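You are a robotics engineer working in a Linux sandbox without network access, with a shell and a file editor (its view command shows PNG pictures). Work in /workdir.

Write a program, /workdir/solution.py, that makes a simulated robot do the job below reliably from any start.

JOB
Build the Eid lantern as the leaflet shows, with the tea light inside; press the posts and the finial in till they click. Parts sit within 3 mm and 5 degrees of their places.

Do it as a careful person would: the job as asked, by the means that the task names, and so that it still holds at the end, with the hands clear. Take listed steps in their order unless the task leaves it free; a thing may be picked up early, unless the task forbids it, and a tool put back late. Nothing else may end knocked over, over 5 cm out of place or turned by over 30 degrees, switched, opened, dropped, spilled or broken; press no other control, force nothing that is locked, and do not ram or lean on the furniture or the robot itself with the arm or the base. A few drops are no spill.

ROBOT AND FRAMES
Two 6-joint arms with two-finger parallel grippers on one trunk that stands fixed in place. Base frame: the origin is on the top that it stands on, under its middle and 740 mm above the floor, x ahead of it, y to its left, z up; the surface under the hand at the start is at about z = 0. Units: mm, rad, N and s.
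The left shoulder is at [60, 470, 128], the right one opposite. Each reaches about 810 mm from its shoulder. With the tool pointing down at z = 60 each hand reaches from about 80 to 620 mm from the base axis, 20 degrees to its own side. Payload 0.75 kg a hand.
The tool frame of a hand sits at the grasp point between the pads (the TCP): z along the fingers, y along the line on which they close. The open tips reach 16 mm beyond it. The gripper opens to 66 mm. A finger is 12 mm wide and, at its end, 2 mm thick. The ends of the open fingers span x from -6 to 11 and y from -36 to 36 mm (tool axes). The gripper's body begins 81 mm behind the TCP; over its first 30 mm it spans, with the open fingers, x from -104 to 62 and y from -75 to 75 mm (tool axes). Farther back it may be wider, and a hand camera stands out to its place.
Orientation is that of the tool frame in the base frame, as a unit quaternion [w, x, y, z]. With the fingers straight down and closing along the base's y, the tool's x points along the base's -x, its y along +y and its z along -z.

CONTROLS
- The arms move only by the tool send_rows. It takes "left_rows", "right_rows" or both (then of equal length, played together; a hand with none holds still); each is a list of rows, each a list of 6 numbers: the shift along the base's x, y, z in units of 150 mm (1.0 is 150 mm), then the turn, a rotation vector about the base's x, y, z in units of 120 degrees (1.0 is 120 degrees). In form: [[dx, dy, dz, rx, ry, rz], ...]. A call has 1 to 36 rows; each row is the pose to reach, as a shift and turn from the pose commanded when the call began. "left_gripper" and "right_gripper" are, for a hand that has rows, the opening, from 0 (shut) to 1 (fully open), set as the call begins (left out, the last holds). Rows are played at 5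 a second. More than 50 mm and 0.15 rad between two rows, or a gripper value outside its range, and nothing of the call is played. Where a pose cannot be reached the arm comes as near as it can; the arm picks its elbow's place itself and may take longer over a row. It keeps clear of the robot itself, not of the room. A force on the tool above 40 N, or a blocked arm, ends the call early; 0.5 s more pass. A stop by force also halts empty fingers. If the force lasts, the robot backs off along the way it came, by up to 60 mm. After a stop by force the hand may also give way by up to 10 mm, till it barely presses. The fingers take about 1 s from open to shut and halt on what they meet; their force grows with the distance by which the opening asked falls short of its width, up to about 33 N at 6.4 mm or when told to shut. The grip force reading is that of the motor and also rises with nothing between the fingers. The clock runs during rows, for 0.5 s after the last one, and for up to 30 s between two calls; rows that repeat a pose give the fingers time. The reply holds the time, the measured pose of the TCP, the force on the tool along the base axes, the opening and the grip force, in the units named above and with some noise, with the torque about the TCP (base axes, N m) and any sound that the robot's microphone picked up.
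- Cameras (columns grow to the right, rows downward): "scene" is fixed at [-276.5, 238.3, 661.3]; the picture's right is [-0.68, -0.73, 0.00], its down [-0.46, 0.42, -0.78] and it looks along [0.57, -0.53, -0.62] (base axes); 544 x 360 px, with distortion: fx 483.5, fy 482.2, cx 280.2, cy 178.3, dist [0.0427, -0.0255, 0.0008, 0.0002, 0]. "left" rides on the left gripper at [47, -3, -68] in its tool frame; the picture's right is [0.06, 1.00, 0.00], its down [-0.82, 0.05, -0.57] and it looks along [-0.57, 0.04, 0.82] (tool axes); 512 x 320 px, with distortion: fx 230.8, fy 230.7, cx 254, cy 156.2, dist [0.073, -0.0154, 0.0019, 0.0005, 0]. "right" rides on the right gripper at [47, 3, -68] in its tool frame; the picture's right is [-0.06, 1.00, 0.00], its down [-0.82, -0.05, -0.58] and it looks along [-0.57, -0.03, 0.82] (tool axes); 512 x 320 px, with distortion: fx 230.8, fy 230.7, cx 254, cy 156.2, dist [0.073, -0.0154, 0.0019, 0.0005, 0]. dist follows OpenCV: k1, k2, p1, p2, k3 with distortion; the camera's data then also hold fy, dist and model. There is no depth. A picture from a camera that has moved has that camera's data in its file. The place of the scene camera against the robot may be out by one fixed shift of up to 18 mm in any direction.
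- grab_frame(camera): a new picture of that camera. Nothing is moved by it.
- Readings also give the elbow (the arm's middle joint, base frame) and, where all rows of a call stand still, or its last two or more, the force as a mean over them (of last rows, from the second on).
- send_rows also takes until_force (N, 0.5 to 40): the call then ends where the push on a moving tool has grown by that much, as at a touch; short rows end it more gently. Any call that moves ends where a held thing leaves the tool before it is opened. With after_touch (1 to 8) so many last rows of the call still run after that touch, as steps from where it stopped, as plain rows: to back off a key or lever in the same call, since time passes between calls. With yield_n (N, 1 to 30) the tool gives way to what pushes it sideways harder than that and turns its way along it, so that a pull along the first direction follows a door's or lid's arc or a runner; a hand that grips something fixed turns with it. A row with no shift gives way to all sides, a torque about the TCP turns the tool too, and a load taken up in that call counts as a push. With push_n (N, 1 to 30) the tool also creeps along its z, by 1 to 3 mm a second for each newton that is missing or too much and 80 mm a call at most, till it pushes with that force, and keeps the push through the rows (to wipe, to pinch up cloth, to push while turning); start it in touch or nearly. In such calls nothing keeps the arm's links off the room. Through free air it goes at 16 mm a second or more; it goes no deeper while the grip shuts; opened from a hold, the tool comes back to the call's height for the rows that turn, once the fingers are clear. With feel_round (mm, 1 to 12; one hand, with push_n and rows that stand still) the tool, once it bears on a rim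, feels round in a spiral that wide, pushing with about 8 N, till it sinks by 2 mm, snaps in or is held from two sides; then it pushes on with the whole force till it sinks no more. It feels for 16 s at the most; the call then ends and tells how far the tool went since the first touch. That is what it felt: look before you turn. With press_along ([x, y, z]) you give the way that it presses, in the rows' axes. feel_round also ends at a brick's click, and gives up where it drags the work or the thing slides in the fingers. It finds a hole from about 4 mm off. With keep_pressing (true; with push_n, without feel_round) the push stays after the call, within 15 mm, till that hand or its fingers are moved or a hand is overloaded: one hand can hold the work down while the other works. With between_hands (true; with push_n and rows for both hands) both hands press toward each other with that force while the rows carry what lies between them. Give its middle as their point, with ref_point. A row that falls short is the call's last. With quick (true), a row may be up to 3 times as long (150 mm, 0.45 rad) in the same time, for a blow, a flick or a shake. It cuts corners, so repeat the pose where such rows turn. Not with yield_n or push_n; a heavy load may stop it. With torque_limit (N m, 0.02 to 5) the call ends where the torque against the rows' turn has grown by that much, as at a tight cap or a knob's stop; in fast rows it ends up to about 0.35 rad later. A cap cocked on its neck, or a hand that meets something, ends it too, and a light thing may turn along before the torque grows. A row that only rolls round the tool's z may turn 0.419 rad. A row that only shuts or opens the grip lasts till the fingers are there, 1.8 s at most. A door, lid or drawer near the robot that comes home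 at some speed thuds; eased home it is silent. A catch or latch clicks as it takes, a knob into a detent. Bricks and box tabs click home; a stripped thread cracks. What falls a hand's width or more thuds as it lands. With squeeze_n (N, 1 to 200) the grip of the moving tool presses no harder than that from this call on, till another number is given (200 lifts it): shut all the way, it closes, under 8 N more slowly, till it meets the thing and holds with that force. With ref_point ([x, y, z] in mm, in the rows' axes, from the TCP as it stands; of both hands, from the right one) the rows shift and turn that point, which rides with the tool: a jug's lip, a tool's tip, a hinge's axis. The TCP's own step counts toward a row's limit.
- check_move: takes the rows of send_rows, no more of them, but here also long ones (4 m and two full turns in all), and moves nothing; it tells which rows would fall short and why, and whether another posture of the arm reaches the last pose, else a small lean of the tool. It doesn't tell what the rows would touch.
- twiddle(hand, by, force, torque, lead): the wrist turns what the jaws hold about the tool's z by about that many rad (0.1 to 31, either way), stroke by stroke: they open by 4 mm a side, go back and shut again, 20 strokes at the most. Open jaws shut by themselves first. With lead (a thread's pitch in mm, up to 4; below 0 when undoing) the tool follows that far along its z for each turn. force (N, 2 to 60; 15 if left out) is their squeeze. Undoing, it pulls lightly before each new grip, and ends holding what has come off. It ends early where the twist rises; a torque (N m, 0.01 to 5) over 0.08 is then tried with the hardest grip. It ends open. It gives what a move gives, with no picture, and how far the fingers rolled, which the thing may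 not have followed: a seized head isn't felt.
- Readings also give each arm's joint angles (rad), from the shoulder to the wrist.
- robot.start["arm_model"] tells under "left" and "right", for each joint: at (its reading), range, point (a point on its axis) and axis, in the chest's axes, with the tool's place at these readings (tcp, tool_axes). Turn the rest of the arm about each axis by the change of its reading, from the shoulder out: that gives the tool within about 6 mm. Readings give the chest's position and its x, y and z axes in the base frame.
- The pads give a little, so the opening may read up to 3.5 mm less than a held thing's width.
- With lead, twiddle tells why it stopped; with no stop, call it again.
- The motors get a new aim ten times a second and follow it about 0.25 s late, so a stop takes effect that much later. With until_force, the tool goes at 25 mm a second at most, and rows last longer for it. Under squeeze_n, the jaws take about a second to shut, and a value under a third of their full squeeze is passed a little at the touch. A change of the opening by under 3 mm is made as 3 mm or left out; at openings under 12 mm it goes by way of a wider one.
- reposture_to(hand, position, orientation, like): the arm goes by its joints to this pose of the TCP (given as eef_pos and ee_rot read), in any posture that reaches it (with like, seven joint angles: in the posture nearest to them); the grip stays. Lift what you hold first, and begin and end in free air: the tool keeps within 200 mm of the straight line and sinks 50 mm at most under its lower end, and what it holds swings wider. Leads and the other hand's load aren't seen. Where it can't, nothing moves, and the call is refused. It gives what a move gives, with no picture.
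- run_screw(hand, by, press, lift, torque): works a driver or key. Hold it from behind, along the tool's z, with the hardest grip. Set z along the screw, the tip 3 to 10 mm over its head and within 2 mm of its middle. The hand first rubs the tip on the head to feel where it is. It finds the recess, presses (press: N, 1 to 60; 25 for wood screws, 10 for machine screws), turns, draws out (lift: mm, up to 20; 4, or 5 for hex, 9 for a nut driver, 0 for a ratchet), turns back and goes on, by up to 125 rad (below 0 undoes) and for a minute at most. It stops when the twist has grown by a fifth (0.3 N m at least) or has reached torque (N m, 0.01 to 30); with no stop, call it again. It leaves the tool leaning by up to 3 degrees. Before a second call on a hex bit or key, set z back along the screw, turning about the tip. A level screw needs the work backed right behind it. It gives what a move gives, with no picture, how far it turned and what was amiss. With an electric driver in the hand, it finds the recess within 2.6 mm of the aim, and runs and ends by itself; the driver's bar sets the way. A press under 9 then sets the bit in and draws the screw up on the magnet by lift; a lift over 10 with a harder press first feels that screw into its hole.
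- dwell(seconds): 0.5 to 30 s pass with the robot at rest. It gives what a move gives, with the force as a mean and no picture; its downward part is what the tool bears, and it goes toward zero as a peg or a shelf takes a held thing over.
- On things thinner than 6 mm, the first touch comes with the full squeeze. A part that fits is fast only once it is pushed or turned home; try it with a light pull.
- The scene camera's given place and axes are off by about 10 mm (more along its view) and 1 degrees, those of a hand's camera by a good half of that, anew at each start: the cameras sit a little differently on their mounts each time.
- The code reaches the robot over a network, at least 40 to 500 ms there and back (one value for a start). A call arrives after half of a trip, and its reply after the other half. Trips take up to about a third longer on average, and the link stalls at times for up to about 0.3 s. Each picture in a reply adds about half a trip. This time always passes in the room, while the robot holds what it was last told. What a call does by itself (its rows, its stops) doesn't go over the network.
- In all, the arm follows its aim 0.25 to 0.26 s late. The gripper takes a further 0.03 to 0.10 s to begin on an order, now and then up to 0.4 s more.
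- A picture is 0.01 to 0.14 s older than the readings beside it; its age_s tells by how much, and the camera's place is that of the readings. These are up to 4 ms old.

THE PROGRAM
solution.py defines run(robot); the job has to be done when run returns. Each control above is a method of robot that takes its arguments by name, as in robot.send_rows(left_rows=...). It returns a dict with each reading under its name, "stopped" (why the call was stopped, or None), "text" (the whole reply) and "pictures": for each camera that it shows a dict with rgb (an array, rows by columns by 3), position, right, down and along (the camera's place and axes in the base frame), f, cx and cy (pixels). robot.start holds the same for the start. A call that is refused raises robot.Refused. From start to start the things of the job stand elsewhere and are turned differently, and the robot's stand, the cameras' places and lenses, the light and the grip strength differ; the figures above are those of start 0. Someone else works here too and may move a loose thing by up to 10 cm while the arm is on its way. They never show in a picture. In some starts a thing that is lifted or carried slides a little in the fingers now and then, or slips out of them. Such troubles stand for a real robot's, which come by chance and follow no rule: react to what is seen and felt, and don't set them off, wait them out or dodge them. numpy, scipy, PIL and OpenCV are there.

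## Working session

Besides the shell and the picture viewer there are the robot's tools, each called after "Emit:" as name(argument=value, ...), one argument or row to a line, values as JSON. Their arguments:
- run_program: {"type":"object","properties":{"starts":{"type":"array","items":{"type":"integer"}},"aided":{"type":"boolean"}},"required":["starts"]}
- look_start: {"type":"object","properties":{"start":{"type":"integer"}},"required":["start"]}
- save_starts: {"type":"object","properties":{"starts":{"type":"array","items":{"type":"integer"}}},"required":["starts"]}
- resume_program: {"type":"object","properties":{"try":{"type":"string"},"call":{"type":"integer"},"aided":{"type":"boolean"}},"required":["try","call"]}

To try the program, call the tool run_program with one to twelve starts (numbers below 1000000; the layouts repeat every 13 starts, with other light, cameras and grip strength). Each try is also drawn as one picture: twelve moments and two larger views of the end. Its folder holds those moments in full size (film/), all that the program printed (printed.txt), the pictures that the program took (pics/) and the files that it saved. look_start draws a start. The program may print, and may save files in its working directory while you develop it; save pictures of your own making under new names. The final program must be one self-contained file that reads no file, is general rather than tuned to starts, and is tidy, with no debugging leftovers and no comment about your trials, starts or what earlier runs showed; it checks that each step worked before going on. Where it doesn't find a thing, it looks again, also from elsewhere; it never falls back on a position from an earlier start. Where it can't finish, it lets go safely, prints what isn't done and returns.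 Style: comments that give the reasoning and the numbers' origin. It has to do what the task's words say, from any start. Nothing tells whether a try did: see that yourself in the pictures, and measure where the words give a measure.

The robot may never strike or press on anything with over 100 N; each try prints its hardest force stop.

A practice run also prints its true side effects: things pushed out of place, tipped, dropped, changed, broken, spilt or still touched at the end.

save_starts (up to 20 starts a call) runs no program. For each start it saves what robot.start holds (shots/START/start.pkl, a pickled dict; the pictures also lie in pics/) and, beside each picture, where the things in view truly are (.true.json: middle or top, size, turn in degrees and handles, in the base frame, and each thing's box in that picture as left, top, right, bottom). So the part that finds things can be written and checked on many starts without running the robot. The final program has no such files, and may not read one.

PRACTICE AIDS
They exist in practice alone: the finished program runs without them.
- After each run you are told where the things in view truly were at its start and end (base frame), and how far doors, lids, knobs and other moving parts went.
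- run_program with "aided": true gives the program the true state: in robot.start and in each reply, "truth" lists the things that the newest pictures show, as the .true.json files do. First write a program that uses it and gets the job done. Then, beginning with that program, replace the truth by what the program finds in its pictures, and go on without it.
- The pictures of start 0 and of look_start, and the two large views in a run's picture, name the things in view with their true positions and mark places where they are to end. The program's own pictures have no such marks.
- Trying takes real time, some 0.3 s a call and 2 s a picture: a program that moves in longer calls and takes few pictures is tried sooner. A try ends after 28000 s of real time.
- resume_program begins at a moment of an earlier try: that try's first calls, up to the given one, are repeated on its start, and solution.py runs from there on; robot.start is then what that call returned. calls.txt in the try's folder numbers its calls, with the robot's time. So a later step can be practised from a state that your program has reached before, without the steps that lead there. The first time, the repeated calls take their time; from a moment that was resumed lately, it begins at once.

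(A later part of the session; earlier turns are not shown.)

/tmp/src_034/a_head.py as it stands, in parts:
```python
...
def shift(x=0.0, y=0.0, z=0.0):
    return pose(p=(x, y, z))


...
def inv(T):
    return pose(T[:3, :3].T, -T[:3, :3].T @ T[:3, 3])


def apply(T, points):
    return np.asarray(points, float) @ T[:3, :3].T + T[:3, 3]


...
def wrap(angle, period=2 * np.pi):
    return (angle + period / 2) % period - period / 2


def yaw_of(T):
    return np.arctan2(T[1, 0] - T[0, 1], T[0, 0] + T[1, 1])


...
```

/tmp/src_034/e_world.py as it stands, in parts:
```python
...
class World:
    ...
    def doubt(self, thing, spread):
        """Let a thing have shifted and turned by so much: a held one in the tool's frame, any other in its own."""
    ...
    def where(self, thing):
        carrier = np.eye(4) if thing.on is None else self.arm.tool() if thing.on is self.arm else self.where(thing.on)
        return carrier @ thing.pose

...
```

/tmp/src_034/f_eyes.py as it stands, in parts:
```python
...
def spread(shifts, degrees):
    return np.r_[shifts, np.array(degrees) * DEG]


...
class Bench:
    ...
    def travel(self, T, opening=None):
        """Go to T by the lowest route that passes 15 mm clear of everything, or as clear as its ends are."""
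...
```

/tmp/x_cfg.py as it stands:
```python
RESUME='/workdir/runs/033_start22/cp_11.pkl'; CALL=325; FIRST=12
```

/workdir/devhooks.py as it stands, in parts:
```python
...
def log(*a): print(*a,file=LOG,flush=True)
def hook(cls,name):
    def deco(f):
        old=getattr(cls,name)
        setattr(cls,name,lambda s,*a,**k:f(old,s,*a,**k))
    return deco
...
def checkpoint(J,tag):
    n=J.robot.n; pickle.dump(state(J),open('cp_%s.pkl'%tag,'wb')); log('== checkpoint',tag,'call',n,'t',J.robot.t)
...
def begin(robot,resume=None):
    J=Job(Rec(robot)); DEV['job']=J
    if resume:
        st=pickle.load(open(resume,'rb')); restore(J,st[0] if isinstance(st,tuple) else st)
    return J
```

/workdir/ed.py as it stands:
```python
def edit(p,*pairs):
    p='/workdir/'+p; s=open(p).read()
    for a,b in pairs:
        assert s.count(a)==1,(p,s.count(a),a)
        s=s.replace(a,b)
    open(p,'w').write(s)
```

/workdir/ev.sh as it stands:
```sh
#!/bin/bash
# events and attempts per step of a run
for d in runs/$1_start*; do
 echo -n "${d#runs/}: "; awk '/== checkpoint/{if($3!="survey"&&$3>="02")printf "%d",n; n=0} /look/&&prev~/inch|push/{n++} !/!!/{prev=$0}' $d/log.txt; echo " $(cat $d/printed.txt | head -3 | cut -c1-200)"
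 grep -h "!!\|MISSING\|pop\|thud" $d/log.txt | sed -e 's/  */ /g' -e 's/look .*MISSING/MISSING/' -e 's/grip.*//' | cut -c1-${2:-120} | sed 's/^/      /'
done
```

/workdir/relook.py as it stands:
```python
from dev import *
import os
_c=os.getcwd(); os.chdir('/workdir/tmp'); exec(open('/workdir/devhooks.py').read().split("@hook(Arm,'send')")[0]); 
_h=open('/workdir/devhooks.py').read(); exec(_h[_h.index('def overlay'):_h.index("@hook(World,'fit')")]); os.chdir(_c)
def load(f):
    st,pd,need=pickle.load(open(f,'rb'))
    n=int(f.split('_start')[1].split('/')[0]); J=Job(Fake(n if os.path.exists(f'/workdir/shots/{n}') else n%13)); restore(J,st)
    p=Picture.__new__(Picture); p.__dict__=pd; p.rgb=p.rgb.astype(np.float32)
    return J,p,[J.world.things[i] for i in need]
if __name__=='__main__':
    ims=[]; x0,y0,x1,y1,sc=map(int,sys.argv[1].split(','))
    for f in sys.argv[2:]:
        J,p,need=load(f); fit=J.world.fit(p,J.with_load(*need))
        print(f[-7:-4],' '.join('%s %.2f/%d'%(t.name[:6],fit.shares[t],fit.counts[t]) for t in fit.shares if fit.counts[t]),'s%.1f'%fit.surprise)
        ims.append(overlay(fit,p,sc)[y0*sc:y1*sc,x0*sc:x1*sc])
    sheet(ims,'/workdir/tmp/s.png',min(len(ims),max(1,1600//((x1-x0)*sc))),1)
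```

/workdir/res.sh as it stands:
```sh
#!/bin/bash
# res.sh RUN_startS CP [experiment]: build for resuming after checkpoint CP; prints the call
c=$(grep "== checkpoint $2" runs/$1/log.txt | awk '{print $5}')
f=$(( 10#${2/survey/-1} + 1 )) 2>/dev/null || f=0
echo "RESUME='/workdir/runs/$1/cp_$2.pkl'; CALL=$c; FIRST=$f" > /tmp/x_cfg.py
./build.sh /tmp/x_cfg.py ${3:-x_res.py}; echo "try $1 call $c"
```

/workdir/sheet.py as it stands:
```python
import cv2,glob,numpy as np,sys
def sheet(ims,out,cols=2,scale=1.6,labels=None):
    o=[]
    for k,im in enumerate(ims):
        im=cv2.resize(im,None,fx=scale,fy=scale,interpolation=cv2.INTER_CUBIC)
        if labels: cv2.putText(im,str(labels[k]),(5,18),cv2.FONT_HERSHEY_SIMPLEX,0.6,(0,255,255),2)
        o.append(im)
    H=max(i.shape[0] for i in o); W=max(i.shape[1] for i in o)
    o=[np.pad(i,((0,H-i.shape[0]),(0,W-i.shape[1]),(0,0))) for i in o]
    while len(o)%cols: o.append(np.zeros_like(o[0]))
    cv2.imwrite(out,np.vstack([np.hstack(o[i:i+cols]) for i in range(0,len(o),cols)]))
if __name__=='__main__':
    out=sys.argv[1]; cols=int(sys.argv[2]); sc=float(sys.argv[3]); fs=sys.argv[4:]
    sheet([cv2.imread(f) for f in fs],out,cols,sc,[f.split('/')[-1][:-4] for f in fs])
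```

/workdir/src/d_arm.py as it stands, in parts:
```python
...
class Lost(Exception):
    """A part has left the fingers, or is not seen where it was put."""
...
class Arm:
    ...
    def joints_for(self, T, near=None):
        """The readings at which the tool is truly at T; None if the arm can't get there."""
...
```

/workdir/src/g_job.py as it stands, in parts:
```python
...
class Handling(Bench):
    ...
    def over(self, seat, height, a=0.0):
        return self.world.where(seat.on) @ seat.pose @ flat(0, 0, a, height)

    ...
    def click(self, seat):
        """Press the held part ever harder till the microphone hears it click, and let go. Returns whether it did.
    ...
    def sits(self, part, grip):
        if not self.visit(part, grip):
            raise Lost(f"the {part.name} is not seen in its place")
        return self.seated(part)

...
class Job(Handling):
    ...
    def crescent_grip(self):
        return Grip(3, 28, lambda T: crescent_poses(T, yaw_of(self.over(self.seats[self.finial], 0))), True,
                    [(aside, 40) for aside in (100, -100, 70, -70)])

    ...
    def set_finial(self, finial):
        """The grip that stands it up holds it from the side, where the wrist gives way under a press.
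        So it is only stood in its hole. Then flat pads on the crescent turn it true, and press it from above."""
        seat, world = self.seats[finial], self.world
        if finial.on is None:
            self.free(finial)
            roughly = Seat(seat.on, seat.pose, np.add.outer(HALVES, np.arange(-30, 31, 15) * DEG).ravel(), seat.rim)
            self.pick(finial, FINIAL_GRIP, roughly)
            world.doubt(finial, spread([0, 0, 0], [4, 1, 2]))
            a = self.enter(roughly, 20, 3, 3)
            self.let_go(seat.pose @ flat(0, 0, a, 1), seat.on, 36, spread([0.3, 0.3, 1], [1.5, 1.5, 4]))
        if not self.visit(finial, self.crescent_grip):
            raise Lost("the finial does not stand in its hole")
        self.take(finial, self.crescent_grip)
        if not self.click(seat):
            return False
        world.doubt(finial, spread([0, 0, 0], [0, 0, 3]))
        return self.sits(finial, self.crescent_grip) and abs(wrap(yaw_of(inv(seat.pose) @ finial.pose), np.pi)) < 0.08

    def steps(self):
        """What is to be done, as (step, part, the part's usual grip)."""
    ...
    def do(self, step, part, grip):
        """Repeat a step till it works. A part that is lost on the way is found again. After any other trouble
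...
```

```bash
cd /workdir && cut -c1-190 runs/035_start22/log.txt; python3 sheet.py /tmp/s.png 3 0.5 $(ls runs/035_start22/fit_*.jpg | tail -6)
```

```text
326  511.7 travel   tool [ 272.9 -513.6   78.7] F [-0.1  1.2  1.5] o27.3  
327   look finial 0.80/65 s1.7   -> tool [ 273.7 -513.2   79. ]
328  514.0 straight tool [ 271.6 -514.4   37. ] F [-0.3  0.8  0.9] o27.3  
329   look finial 0.79/125 s3.3   -> tool [ 271.4 -514.5   36.7]
330  515.5 straight tool [ 272.2 -514.7   24.1] F [0.  0.5 1.8] o27.3  
331  516.6 inch     tool [ 271.2 -514.7   20.7] F [0.9 0.8 0.3] o27.3  
332  517.7 inch     tool [ 271.5 -515.    17.3] F [0.2 0.2 0.6] o27.3  
333  519.6 grip     tool [ 271.5 -515.2   17. ] F [0.6 0.3 2.2] o16.4  
334  521.5 straight held [-117.99 -301.89   28.46] [83.62 39.97 34.66] F [ 0.  -0.2 -0.9] o16.4  
335  532.0 travel   held [  1.06   0.14 202.9 ] [ 0.35  0.02 30.29] F [ 0.1 -0.1  0.3] o16.4  
336   look roof 0.97/154 finial 0.79/112 s3.3  grip [-0.39  0.23 -0.86 -2.98 -2.54  1.41] -> held [  1.67   2.17 201.97] [ 2.69  0.89 27.05]
337  534.6 straight held [  0.41  -0.03 189.88] [ 0.44  0.16 30.17] F [-3.4 -1.4 -1.1] o16.4  
338   !! SLIDE finial [-0.76 -0.24  0.15  0.17 -4.49  0.39]
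338   look roof 0.95/126 finial 0.78/114 s1.7  grip [ 0.11  0.02 -0.18 -0.08  0.02  0.01] -> held [  1.05  -0.28 189.66] [ 4.89  1.49 30.  ]
339  537.3 inch     held [  2.77   1.26 189.18] [ 4.87  1.81 29.69] F [-0.6 -0.3  0.9] o16.4  
340  538.4 inch     held [  2.77   2.43 187.47] [ 4.91  2.12 29.53] F [0.6 0.5 1.4] o16.4  
341  539.5 inch     held [  2.35   2.41 186.06] [ 4.8   2.23 29.54] F [0.1 0.1 1.2] o16.4  
342  540.6 inch     held [  1.51   2.4  183.64] [ 4.7   2.2  29.63] F [-0.4 -0.2  1. ] o16.4  
343  541.7 inch     held [  1.26   2.37 183.36] [ 4.43  2.47 29.76] F [0.4 0.  4.2] o16.4  
344  542.8 inch     held [  1.2    2.26 183.5 ] [ 3.79  2.59 29.59] F [2.7 0.3 7.4] o16.4  
345  544.3 push     held [  1.41   2.45 183.41] [ 3.75  2.55 29.55] F [ 0.3 -1.7  7.5] o16.4  
346   look roof 0.94/117 finial 0.76/114 s0.3  grip [-0.08  0.01 -0.08  0.   -0.27 -0.01] -> held [  1.7    2.35 183.26] [ 4.02  2.7  29.5 ]
347  546.8 relax    held [  1.42   2.36 183.45] [ 4.    2.63 29.59] F [-0.5  0.3  1. ] o16.4  
348  548.1 straight held [  1.49   1.82 195.99] [ 4.07  2.54 29.7 ] F [-0.1  0.  -2.5] o16.4  
349  549.3 travel   held [  0.07  -0.36 202.85] [ 0.6  -0.19 30.27] F [-3.6 -0.7 -0.3] o16.4  
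350   look roof 0.97/139 finial 0.77/115 s1.0  grip [ 0.15  0.02 -0.01 -0.18  0.18  0.01] -> held [  0.47   0.25 203.11] [ 0.48 -0.15 30.01]
351  551.8 straight held [ -0.18   0.38 190.32] [ 0.52  0.04 30.09] F [ 1.  -0.1  0.9] o16.4  
352   look roof 0.95/123 finial 0.78/117 s1.3  grip [ 0.   -0.   -0.09 -0.14 -0.07  0.02] -> held [  0.16   0.51 190.4 ] [ 0.64  0.13 29.93]
353  553.8 inch     held [  0.18   0.47 188.98] [ 0.64  0.04 30.11] F [0.5 0.2 1.2] o16.4  
354  554.9 inch     held [ -0.85   0.53 185.43] [ 0.62  0.05 29.92] F [0.  0.  0.5] o16.4  
355  556.0 inch     held [ -0.43   0.61 183.52] [ 0.64 -0.18 29.86] F [ 0.6 -0.4  2.3] o16.4  
356  557.1 inch     held [ -0.05   1.71 182.  ] [ 0.7  -0.02 29.95] F [0.8 0.8 1.1] o16.4  
357  558.2 inch     held [ -0.96   1.1  179.21] [ 0.7   0.1  30.27] F [0.5 0.8 1.2] o16.4  
358  559.3 inch     held [ -0.31   1.09 177.29] [ 0.7   0.1  30.26] F [0.1 0.7 2. ] o16.4  
359  560.4 inch     held [ -0.44   1.24 176.09] [ 0.6   0.21 30.27] F [ 0.4 -0.4  1.9] o16.4  
360  561.9 push     held [ -0.51   1.06 174.86] [ 0.64  0.16 30.17] F [-1.3 -0.   4.4] o16.4  
361   look roof 0.96/106 finial 0.74/116 s0.6  grip [-0.05  0.07  0.07 -0.05  0.02 -0.02] -> held [ -0.24   1.11 175.1 ] [ 0.65  0.21 30.2 ]
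362  564.6 relax    held [ -0.69   0.9  174.72] [ 0.68  0.1  30.2 ] F [ 0.4 -0.5  1.4] o16.4  
363  566.3 grip     held [ -0.69   0.61 174.41] [ 0.68  0.1  30.2 ] F [ 0.6  0.1 -0.1] o36.4  
364  568.2 rise     tool [ 367.4 -224.9  228.5] F [-0.4  0.2 -2.2] o36.4  
365  572.1 travel   tool [ 360.4 -116.6  247.1] F [-2.8 -3.  -2.9] o36.4  
366   look base 1.00/4 post 1.00/12 post 1.00/4 green  0.22/9 roof 0.92/317 finial 0.62/101 s2.2   -> tool [ 360.6 -116.6  246.5]
367  575.0 travel   tool [ 365.6 -215.2  267.1] F [2.  2.7 2.3] o28.3  
368   look roof 0.98/304 finial 0.68/71 s2.5   -> tool [ 365.7 -215.1  267.9]
369  577.6 straight tool [ 366.1 -217.2  227.3] F [1.8 2.  1.5] o28.3  
370   look roof 0.97/309 finial 0.58/89 s2.3   -> tool [ 365.9 -217.4  227. ]
371  579.4 straight tool [ 365.8 -216.1  214.1] F [0.6 0.3 2.5] o28.3  
372  580.5 inch     tool [ 365.5 -216.2  210.4] F [1.1 0.  1.4] o28.3  
373  581.6 inch     tool [ 365.5 -216.3  206.5] F [0.8 0.6 1.1] o28.3  
374  583.6 grip     tool [ 365.2 -216.3  206.2] F [ 0.3 -0.   1.6] o2.1  
375  585.1 push     held [ -0.64   0.28 173.01] [0.18 0.44 0.14] F [ 1.1  0.5 13.7] o2.1  
376  586.6 push     held [ -0.86   0.48 172.05] [0.17 0.21 0.25] F [ 1.8  1.5 16.7] o2.1  heard: snap
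377  589.5 relax    held [ -1.02   0.41 172.21] [0.29 0.32 0.25] F [ 0.3 -0.5 -1.5] o2.1  
378  591.6 grip     held [ -1.34   0.98 172.38] [0.06 0.21 0.25] F [ 0.2  0.2 -0.3] o35.9  
379  593.5 rise     tool [ 364.4 -215.9  251.1] F [-1.8 -2.4 -1.9] o35.9  
380  595.6 travel   tool [ 359.2 -117.   245.3] F [-2.6 -4.5 -1.4] o35.9  
381   look base 1.00/4 post 1.00/12 post 1.00/5 green  0.00/9 roof 0.93/315 finial 0.65/96 s2.9   -> tool [ 359.3 -116.6  245.6]
  seated finial [ 0.09 -0.12 -0.13  0.05  0.05  2.89]
  finial seen [ 0.09 -0.12 -0.13  0.05  0.05  2.89]
== checkpoint 12 call 381 t 595.6
```

View /tmp/s.png

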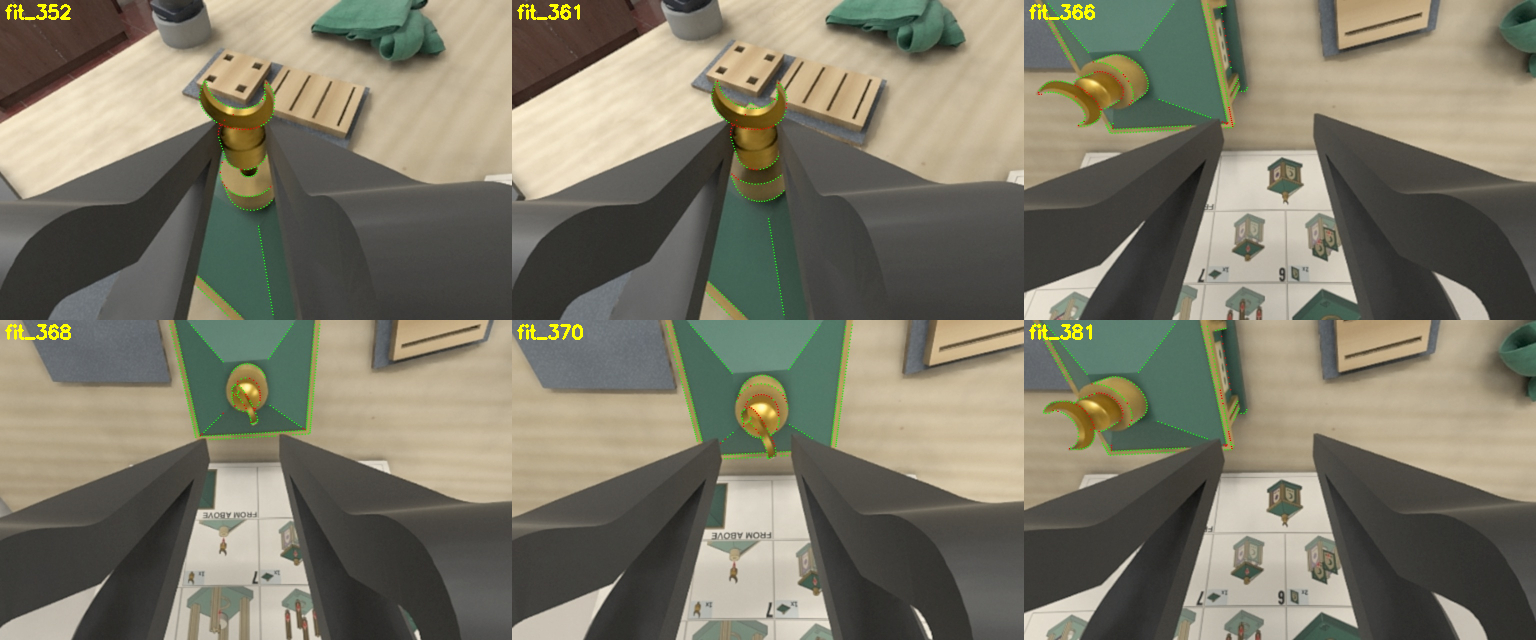

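```bash
cd /workdir && cat > /tmp/e1.py <<'E'
from ed import edit
edit('src/g_job.py',
('''        if not self.click(seat):
            return False
        world.doubt(finial, spread([0, 0, 0], [0, 0, 3]))
        return self.sits(finial, self.crescent_grip) and abs(wrap(yaw_of(inv(seat.pose) @ finial.pose), np.pi)) < 0.08
''','''        return self.click(seat) and self.sits(finial, self.crescent_grip)
'''),
('[(aside, 40) for aside in (100, -100, 70, -70)]','[(aside, 45) for aside in (95, -95, 70, -70)]'))
E
PYTHONPATH=. python3 /tmp/e1.py
cat > x_drop.py <<'E'
RNG=np.random.default_rng(SEED); LEFT=[DROPS]
@hook(Handling,'hover')
def _(old,s,seat,a,looks):
    if s.held is s.finial and LEFT[0]>0:
        LEFT[0]-=1
        T=s.over(seat,seat.rim+22,a)@inv(s.held.pose)
        for _ in range(20):
            r=RNG.uniform(25,100); b=RNG.uniform(0,2*np.pi); U=shift(r*np.cos(b),r*np.sin(b),0)@T
            if s.arm.joints_for(U) is not None: break
        s.travel(U); s.arm.grip(30); log('   !! DROP r %.0f at'%r,s.world.where(s.held)[:3,3]); raise Lost('the part has left the fingers')
    return old(s,seat,a,looks)
@hook(Bench,'search')
def _(old,s,thing):
    old(s,thing); log('   !! found at',apply(inv(s.base.pose),s.world.where(thing)[:3,3]),'true',[(t['centre'],t['yaw'],t['tilt']) for t in s.robot.truth if thing.name.split()[0] in t['name']])
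def run(robot):
    J=begin(robot,RESUME); J.robot.n=CALL
    try:
        for n,(step,part,grip) in list(enumerate(J.steps()))[FIRST:]:
            J.do(step,part,grip); checkpoint(J,'%02d'%n)
    except Exception as e:
        log(traceback.format_exc()); print('FAILED',repr(e))
E
(echo "SEED=1; DROPS=5"; cat x_drop.py) > /tmp/x_d.py; ./res.sh 033_start22 11 /tmp/x_d.py
```

```text
1995 solution.py
try 033_start22 call 325
```

Emit:
resume_program(
  try="033_start22",
  call=325,
  aided=true,
)

```text
start 22: the program ran to its end; ended at 650 s after 71 calls; force stops 0; side effects: none; picture: runs/036_start22/film.png
truly, at the start (base frame, mm): lantern base middle [367.0, -228.0, 11.0], turned 6.0 degrees; green lantern panel middle [350.0, -14.0, 57.0], turned -79.0 degrees; purple lantern panel middle [317.0, -20.0, 57.0], turned -79.0 degrees; purple lantern panel middle [250.0, -34.0, 57.0], turned -79.0 degrees; green lantern panel middle [283.0, -27.0, 57.0], turned -79.0 degrees; battery tea light middle [239.0, -374.0, 26.0], turned 86.0 degrees; lantern roof middle [387.0, -434.0, 39.0], turned 162.0 degrees; lantern post middle [141.0, -27.0, 65.0], turned -79.0 degrees; lantern post middle [152.0, -82.0, 65.0], turned -79.0 degrees; lantern post middle [195.0, -16.0, 65.0], turned -79.0 degrees; lantern post middle [206.0, -71.0, 65.0], turned -79.0 degrees; crescent finial middle [270.0, -523.0, 9.0], turned 141.0 degrees; lantern parts board middle [280.0, -409.0, 10.0], turned -90.0 degrees; green t-shirt middle [304.0, 208.0, 23.0], its own corners (two of the hem, then the upper outer ends) [[215.0, 188.0, 2.0], [285.0, 129.0, 15.0], [359.0, 120.0, 11.0], [269.0, 309.0, 1.0]], the middle of its top edge [411.0, 175.0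, 14.0], 24% lying open; lantern leaflet middle [619.0, -220.0, 133.0], turned -90.0 degrees
truly, at the end (base frame, mm): lantern base middle [366.0, -229.0, 11.0], turned 2.0 degrees; green lantern panel middle [364.0, -187.0, 67.0], turned -178.0 degrees; purple lantern panel middle [324.0, -231.0, 67.0], turned -87.0 degrees; lantern roof middle [365.0, -229.0, 142.0], turned -177.0 degrees; lantern post middle [326.0, -272.0, 62.0], turned -178.0 degrees; lantern post middle [322.0, -189.0, 62.0], turned -178.0 degrees; lantern post middle [406.0, -185.0, 62.0], turned -177.0 degrees; crescent finial middle [509.0, -279.0, 9.0], turned -179.0 degrees; lantern leaflet middle [619.0, -220.0, 133.0], turned -90.0 degrees; green t-shirt middle [304.0, 208.0, 23.0], its own corners (two of the hem, then the upper outer ends) [[215.0, 188.0, 2.0], [285.0, 129.0, 15.0], [359.0, 120.0, 11.0], [269.0, 309.0, 1.0]], the middle of its top edge [411.0, 175.0, 14.0], 24% lying open; lantern parts board middle [280.0, -409.0, 10.0], turned -90.0 degrees; lantern parts rack middle [240.0, -36.0, 11.0], turned -79.0 degrees
FAILED Trouble('the hand finds no way to take the finial')
```

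```bash
cd /workdir && ./ev.sh 036 170; tail -12 runs/036_start22/log.txt | cut -c1-200
```

```text
036_start22:  FAILED Trouble('the hand finds no way to take the finial')
      335 524.4 !! LOST finial held [ -83.05 -243.68 84.82] [ 73.02 -34.68 -20.72] o0.0 stopped in row 7 (right hand): the held thing left the tool; the commanded pose is now t
      336 !! SEARCH finial
       !! found at [ -72.37 -292.97 7.04] true [([306.0, -509.0, 9.0], -3.0, 92)]
      351 559.8 
       !! DROP r 48 at [ 320.67 -193.18 203.5 ]
      352 !! SEARCH finial
       !! found at [-180.7 -8.37 9.16] true [([198.0, -239.0, 11.0], 68.0, 84)]
      358 MISSING ['finial', 'finial'] -> tool [ 189.7 -231.9 78.3]
      360 MISSING ['finial', 'finial'] -> tool [ 190.1 -233.9 32.2]
      368 MISSING ['finial'] 
      368 MISSING ['finial'] 
      378 MISSING ['finial', 'finial'] -> tool [ 168. -250.4 79.8]
      378 MISSING ['finial', 'finial'] -> tool [ 168. -250.4 79.8]
      378 !! SEARCH finial
       !! found at [-185.07 -46.03 8.95] true [([171.0, -281.0, 9.0], 79.0, 92)]
      393 642.9 
       !! DROP r 66 at [ 429.89 -203. 200.93]
      394 !! SEARCH finial
       !! found at [141.34 -43.56 12.3 ] true [([509.0, -279.0, 9.0], -179.0, 92)]
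       !! Trouble the hand finds no way to take the finial
       !! SHOVE finial [ 505.97 -250.7 12.38]
       !! Trouble the hand finds no way to take the finial
       !! SHOVE finial [ 505.97 -250.7 12.38]
       !! Trouble the hand finds no way to take the finial
       !! SHOVE finial [ 505.97 -250.7 12.38]
       !! Trouble the hand finds no way to take the finial
       !! SHOVE finial [ 505.97 -250.7 12.38]
       !! Trouble the hand finds no way to take the finial
       !! SHOVE finial [ 505.97 -250.7 12.38]
       !! Trouble the hand finds no way to take the finial
    self.free(finial)
    ~~~~~~~~~^^^^^^^^
  File "solution.py", line 1756, in free
    self.pick(part, anyhow)
    ~~~~~~~~~^^^^^^^^^^^^^^
  File "solution.py", line 1518, in pick
    self.take(part, grip, seat, ignore)
    ~~~~~~~~~^^^^^^^^^^^^^^^^^^^^^^^^^^
  File "solution.py", line 1488, in take
    raise Trouble(f"the hand finds no way to take the {part.name}")
<run_path>.Trouble: the hand finds no way to take the finial
```

```bash
cd /workdir && ls runs/036_start22 runs/036_start22/pics | head -60; grep -n "^39[3-9]" runs/036_start22/log.txt | cut -c1-200; cat mc.py
```

```text
runs/036_start22:
calls.txt
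film
film.png
fit_327.jpg
fit_329.jpg
fit_341.jpg
fit_343.jpg
fit_358.jpg
fit_360.jpg
fit_368.jpg
fit_378.jpg
fit_383.jpg
fit_385.jpg
log.txt
look_327.pkl
look_329.pkl
look_341.pkl
look_343.pkl
look_358.pkl
look_360.pkl
look_368.pkl
look_378.pkl
look_383.pkl
look_385.pkl
pics
printed.txt
solution.py

runs/036_start22/pics:
368_right.json
368_right.png
370_right.json
370_right.png
372_right.json
372_right.png
383_right.json
383_right.png
385_right.json
385_right.png
387_right.json
387_right.png
399_right.json
399_right.png
401_right.json
401_right.png
403_right.json
403_right.png
405_right.json
405_right.png
414_right.json
414_right.png
424_right.json
424_right.png
427_right.json
427_right.png
429_right.json
429_right.png
431_right.json
431_right.png
77:393  642.9 grip     held [ 68.32   9.11 200.86] [-1.38  0.92 14.83] F [-1.6 -2.1 -0.5] o30.4  heard: thud
79:394  644.9 rise     tool [ 429.9 -191.7  258.4] F [-0.7  0.2 -2. ] o30.4  
80:394   !! SEARCH finial
81:395  649.2 travel   tool [ 383.  -218.9  270.4] F [4.  2.6 1.8] o65.5  
from relook import *
import time
def job(f):
    n=int(f.split('_start')[1].split('/')[0]); J=Job(Fake(n%13)); restore(J,pickle.load(open(f,'rb'))); return J
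CPS=['runs/030_start13','runs/030_start14','runs/030_start17','runs/030_start18','runs/030_start19','runs/030_start20','runs/033_start21','runs/033_start22','runs/033_start23','runs/033_start24','runs/033_start25']
def samples(J,n,rng):
    obs=J.obstacles([J.finial]); out=[]
    while len(out)<n:
        p=rng.uniform(-170,170,2); d=np.linalg.norm(np.maximum(abs(p)-57,0))
        if d<9 or d>110: continue
        xy=apply(J.base.pose,(*p,0))[:2]
        z=BOARD_TOP if J.on_board(xy,0) else 0
        if len(J.leaflet):
            foot=J.leaflet[J.leaflet[:,2]==0]
            if xy[0]>np.interp(xy[1],foot[:,1],foot[:,0],np.inf,np.inf)-10: continue
        T=flat(*xy,rng.uniform(0,6.28),z)@shift(x=-8)@FINIAL.rest
        o=obs[obs[:,2]>z+1]
        if FINIAL.distance(apply(inv(T),o))<1.0: continue
        if (np.linalg.norm(o[:,:2]-xy,axis=1)<6).any(): continue
        out.append((d,T))
    return out
if __name__=='__main__':
    rng=np.random.default_rng(0); R=[]
    WIDE=Grip(18,26,lambda T: finial_poses(T,range(-40,41,10),HALVES,range(-42,43,7)))
    for c in CPS:
        J=job('/workdir/'+c+'/cp_11.pkl'); F=J.finial
        for d,T in samples(J,25,rng):
            F.pose=T; t=time.time()
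            a=J.way_to(F,FINIAL_ANYHOW,T,room=-1) is not None
            b=a or J.way_to(F,WIDE,T,room=-1) is not None
            R.append((d,a,b,time.time()-t))
    R=np.array(R)
    for lo,hi in ((9,25),(25,45),(45,70),(70,110)):
        m=(R[:,0]>=lo)&(R[:,0]<hi); print(lo,hi,m.sum(),R[m,1:].mean(0))
```

```bash
cd /workdir && python3 sheet.py /tmp/s.png 2 1.4 $(ls runs/036_start22/pics/*.png | tail -1) runs/036_start22/pics/403_right.png $(ls runs/036_start22/film/* | tail -1); ls runs/036_start22/pics | tail -3;  ls runs/036_start22/film
```

```text
431_right.png
443_right.json
443_right.png
00_504s.png
01_504s.png
02_533s.png
03_533s.png
04_562s.png
05_562s.png
06_595s.png
07_595s.png
08_627s.png
09_627s.png
10_650s.png
11_650s.png
```

View /tmp/s.png

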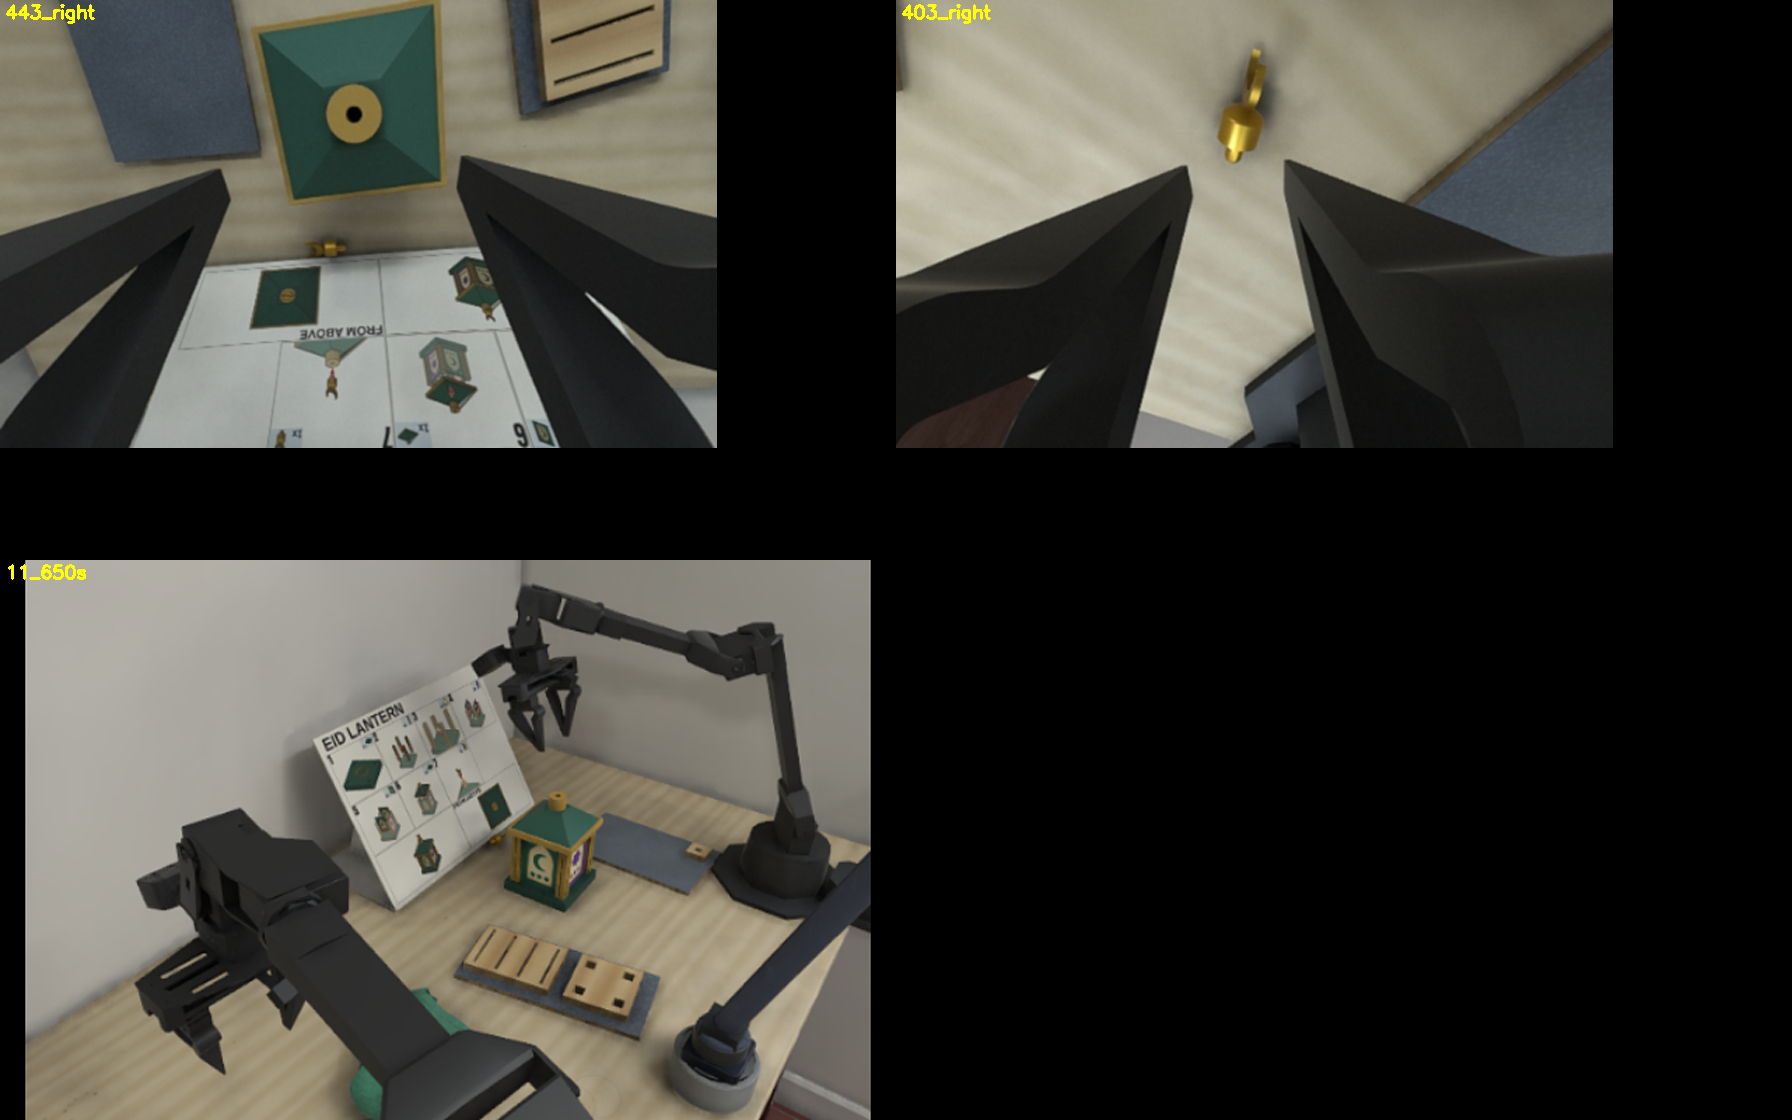

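```bash
cd /workdir && sed -n '/^351/,/^393/p' runs/036_start22/log.txt | grep -v inch | cut -c1-200;  python3 sheet.py /tmp/s.png 2 0.75 runs/036_start22/fit_360.jpg runs/036_start22/fit_368.jpg runs/036_start22/fit_378.jpg runs/036_start22/fit_385.jpg
```

```text
351  559.8 grip     held [-40.03  25.78 203.44] [ 0.23 -0.6  29.74] F [-2.9 -1.4 -0.5] o29.6  heard: thud
   !! DROP r 48 at [ 320.67 -193.18  203.5 ]
352  561.7 rise     tool [ 328.7 -196.5  259.3] F [ 0.2 -0.2 -2. ] o29.6  
352   !! SEARCH finial
353  564.5 travel   tool [ 272.4 -219.5  283.5] F [2.5 1.9 1.7] o65.8  
355  568.5 travel   tool [292.  -99.8 259.6] F [-2.2 -5.  -2.7] o65.8  
   found finial [ 182.47 -236.22    9.2    27.5   101.03   84.55]
   !! found at [-180.7    -8.37    9.16] true [([198.0, -239.0, 11.0], 68.0, 84)]
357  575.5 travel   tool [ 189.2 -231.9   78.4] F [0.9 1.8 0.1] o26.8  
358   look finial 0.38/101 s3.1 MISSING ['finial', 'finial']  -> tool [ 189.7 -231.9   78.3]
358   look finial 0.55/99 s3.4   -> tool [ 189.7 -232.    78.5]
359  577.9 straight tool [ 189.7 -233.9   32.4] F [ 0.  -0.1  1. ] o26.8  
360   look finial 0.48/126 s3.0 MISSING ['finial', 'finial']  -> tool [ 190.1 -233.9   32.2]
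360   look finial 0.55/126 s1.9   -> tool [ 190.  -233.8   32.2]
361  579.5 straight tool [ 189.5 -235.3   20.9] F [0.4 0.4 0.7] o26.8  
364  583.6 grip     tool [ 186.6 -232.3   13.9] F [-0.5 -0.2  2.8] o16.4  
365  585.5 straight held [-181.02  -10.61   27.23] [ 60.46  62.45 -32.02] F [-0.1 -0.8 -1.6] o16.4  
367  596.7 travel   held [-183.77  -22.8    34.8 ] [ 91.06  13.91 -18.  ] F [0.1 0.1 0.6] o16.4  
368   look finial 0.41/138 s2.4 MISSING ['finial'] grip [0. 0. 0. 0. 0. 0.] -> held [-183.7   -22.8    34.91] [ 91.07  13.97 -17.94]
368   look finial 0.41/138 s2.4 MISSING ['finial'] grip [0. 0. 0. 0. 0. 0.] -> held [-183.7   -22.8    34.91] [ 91.07  13.97 -17.94]
369  598.6 straight held [-183.07  -23.36   18.31] [ 90.91  14.34 -17.82] F [0.  0.6 0.5] o16.4  
374  604.3 relax    held [-183.86  -22.89   10.59] [ 91.07  14.42 -17.09] F [0.3 1.6 1. ] o16.4  
375  605.8 grip     held [-184.06  -26.36   13.56] [ 91.1   13.53 -16.85] F [-0.9 -1.   6.3] o25.5  
376  607.8 rise     tool [ 172.7 -249.5   64.8] F [-0.5  0.2 -2. ] o27.6  
377  610.7 travel   tool [ 168.2 -250.5   79.6] F [-0.1  2.  -1.1] o27.6  
378   look finial 0.00/64 s0.9 MISSING ['finial', 'finial']  -> tool [ 168.  -250.4   79.8]
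378   look finial 0.00/63 s0.7 MISSING ['finial', 'finial']  -> tool [ 168.  -250.4   79.8]
378   !! SEARCH finial
379  614.3 rise     tool [ 167.3 -248.4  240. ] F [ 0.1 -0.4 -0.8] o27.6  
380  617.3 travel   tool [ 152.5 -219.5  279.5] F [-1.  -1.7 -2.2] o66.0  
   found finial [ 180.41 -274.04    9.     66.49  -77.62  -75.83]
   !! found at [-185.07  -46.03    8.95] true [([171.0, -281.0, 9.0], 79.0, 92)]
382  622.3 travel   tool [ 169.3 -272.    79.4] F [0.8 1.9 0.5] o27.0  
383   look finial 0.89/53 s2.2   -> tool [ 169.3 -271.4   80.1]
384  624.6 straight tool [ 169.  -275.    34.6] F [0.8 1.6 1.4] o27.0  
385   look finial 0.70/132 s5.1   -> tool [ 170.1 -274.9   33.4]
386  626.0 straight tool [ 168.9 -275.    23.4] F [-0.6 -1.   0.7] o27.0  
390  631.2 grip     tool [ 167.7 -271.8   15.1] F [-0.2 -1.5  1.7] o16.4  
391  633.1 straight held [-186.23  -46.92   27.84] [ 90.02 -10.18  -9.81] F [ 0.3 -0.8 -0.6] o16.4  
392  641.2 travel   held [ 68.22   9.12 200.86] [-1.38  0.92 14.83] F [-3.  -3.7 -1.7] o16.4  
393  642.9 grip     held [ 68.32   9.11 200.86] [-1.38  0.92 14.83] F [-1.6 -2.1 -0.5] o30.4  heard: thud
```

View /tmp/s.png

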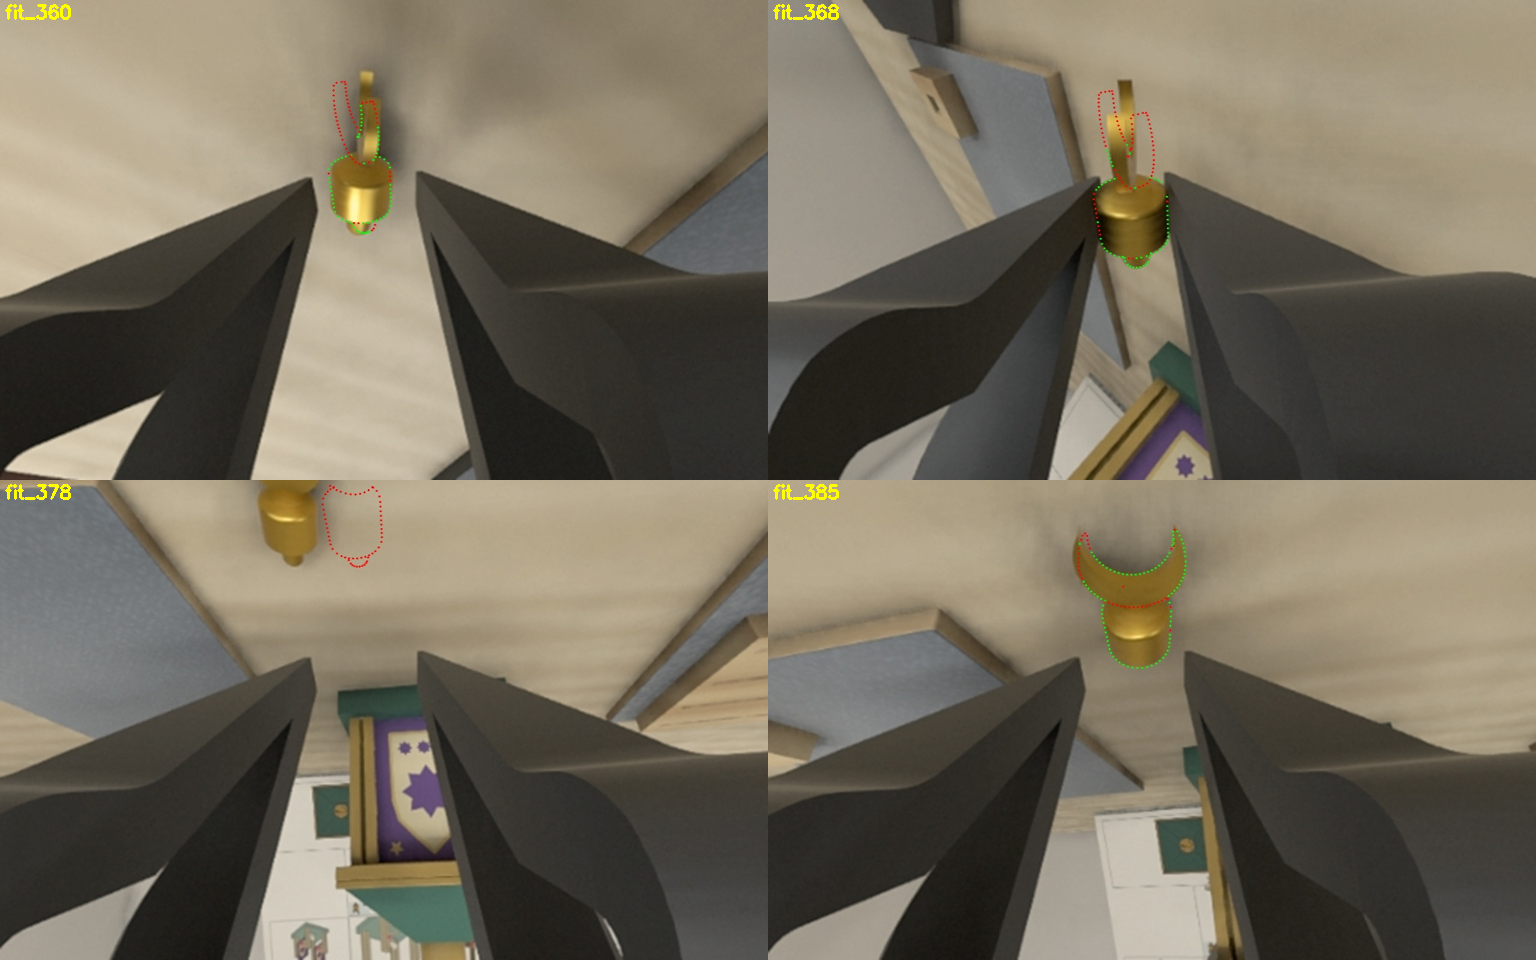

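```bash
cd /workdir && grep -H "!! LOST" runs/*/log.txt | sed -e 's/  */ /g' | cut -c1-150; grep -H -A8 "!! LOST" runs/*/log.txt | grep "found" | cut -c1-150; for d in runs/0[23]*; do grep -c "held" $d/log.txt >/dev/null 2>&1; done; grep -l "look finial" runs/*/log.txt | wc -l
```

```text
runs/030_start13/log.txt:332 496.6 !! LOST finial held [-121.77 -33.53 36.98] [ 91.12 8.63 -16.41] o0.0 stopped in row 6 (right hand): the held thing 
runs/030_start17/log.txt: 26 66.8 !! LOST finial held [-278.66 -42.4 43.76] [92.05 2.2 2.13] o0.0 stopped in row 10 (right hand): the held thing left 
runs/030_start17/log.txt:347 617.2 !! LOST finial held [-268.76 -34.12 123.6 ] [ 92.91 -14.94 -28. ] o0.0 stopped in row 6 (right hand): the held thin
runs/030_start17/log.txt:376 679.5 !! LOST finial held [-133.86 -63.92 146.57] [ 19.08 9.24 -33.29] o0.0 stopped in row 21 (right hand): the held thin
runs/030_start18/log.txt:333 568.5 !! LOST finial held [-198.57 175.93 27.94] [ 87.83 -30.21 -28.42] o0.0 stopped in row 6 (right hand): the held thin
runs/032_start13/log.txt:435 645.5 !! LOST finial held [-140.76 -24.53 40.44] [90.16 -1.61 -9.71] o0.0 stopped in row 6 (right hand): the held thing l
runs/033_start22/log.txt:335 531.0 !! LOST finial held [-35.05 -63.07 214.93] [21.46 -8.82 1.21] o0.0 stopped in row 24 (right hand): the held thing l
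runs/033_start25/log.txt: 23 50.6 !! LOST finial held [ 7.29 109.39 35.56] [ 86.88 -35.61 -34.2 ] o0.0 stopped in row 17 (right hand): the held thing 
runs/033_start30/log.txt: 27 55.0 !! LOST finial held [-382.48 -0.19 7.2 ] [ 89.2 -19.81 -19.24] o0.0 stopped in row 2 (right hand): the held thing le
runs/036_start22/log.txt:335 524.4 !! LOST finial held [ -83.05 -243.68 84.82] [ 73.02 -34.68 -20.72] o0.0 stopped in row 7 (right hand): the held thi
runs/030_start13/log.txt-   found finial [ 327.39 -267.85    9.32   79.02   54.69   50.41]
runs/030_start17/log.txt-   found finial [ 303.78 -503.46    9.04   53.56   86.17   69.67]
runs/030_start17/log.txt-   found finial [ 306.39 -496.49    6.43   72.88   65.79   60.3 ]
runs/030_start17/log.txt-   found finial [ 354.02 -432.43   12.61   86.59   35.88   31.69]
runs/030_start18/log.txt-   found finial [  74.53 -336.79   13.55   47.17  106.05  107.67]
runs/032_start13/log.txt-   found finial [ 340.31 -280.11   11.13   49.96  -89.75  -78.22]
runs/033_start22/log.txt-   found finial [ 299.81 -310.12    6.59   68.62   73.28   69.  ]
runs/033_start25/log.txt-   found finial [ 180.93 -176.33   13.43   33.1  -108.76 -104.03]
runs/033_start30/log.txt-   found finial [ 234.37 -574.47    7.65   64.44   91.17   98.65]
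runs/036_start22/log.txt-   found finial [ 308.38 -513.09    7.1     7.29  128.98  124.77]
runs/036_start22/log.txt-   !! found at [ -72.37 -292.97    7.04] true [([306.0, -509.0, 9.0], -3.0, 92)]
42
```

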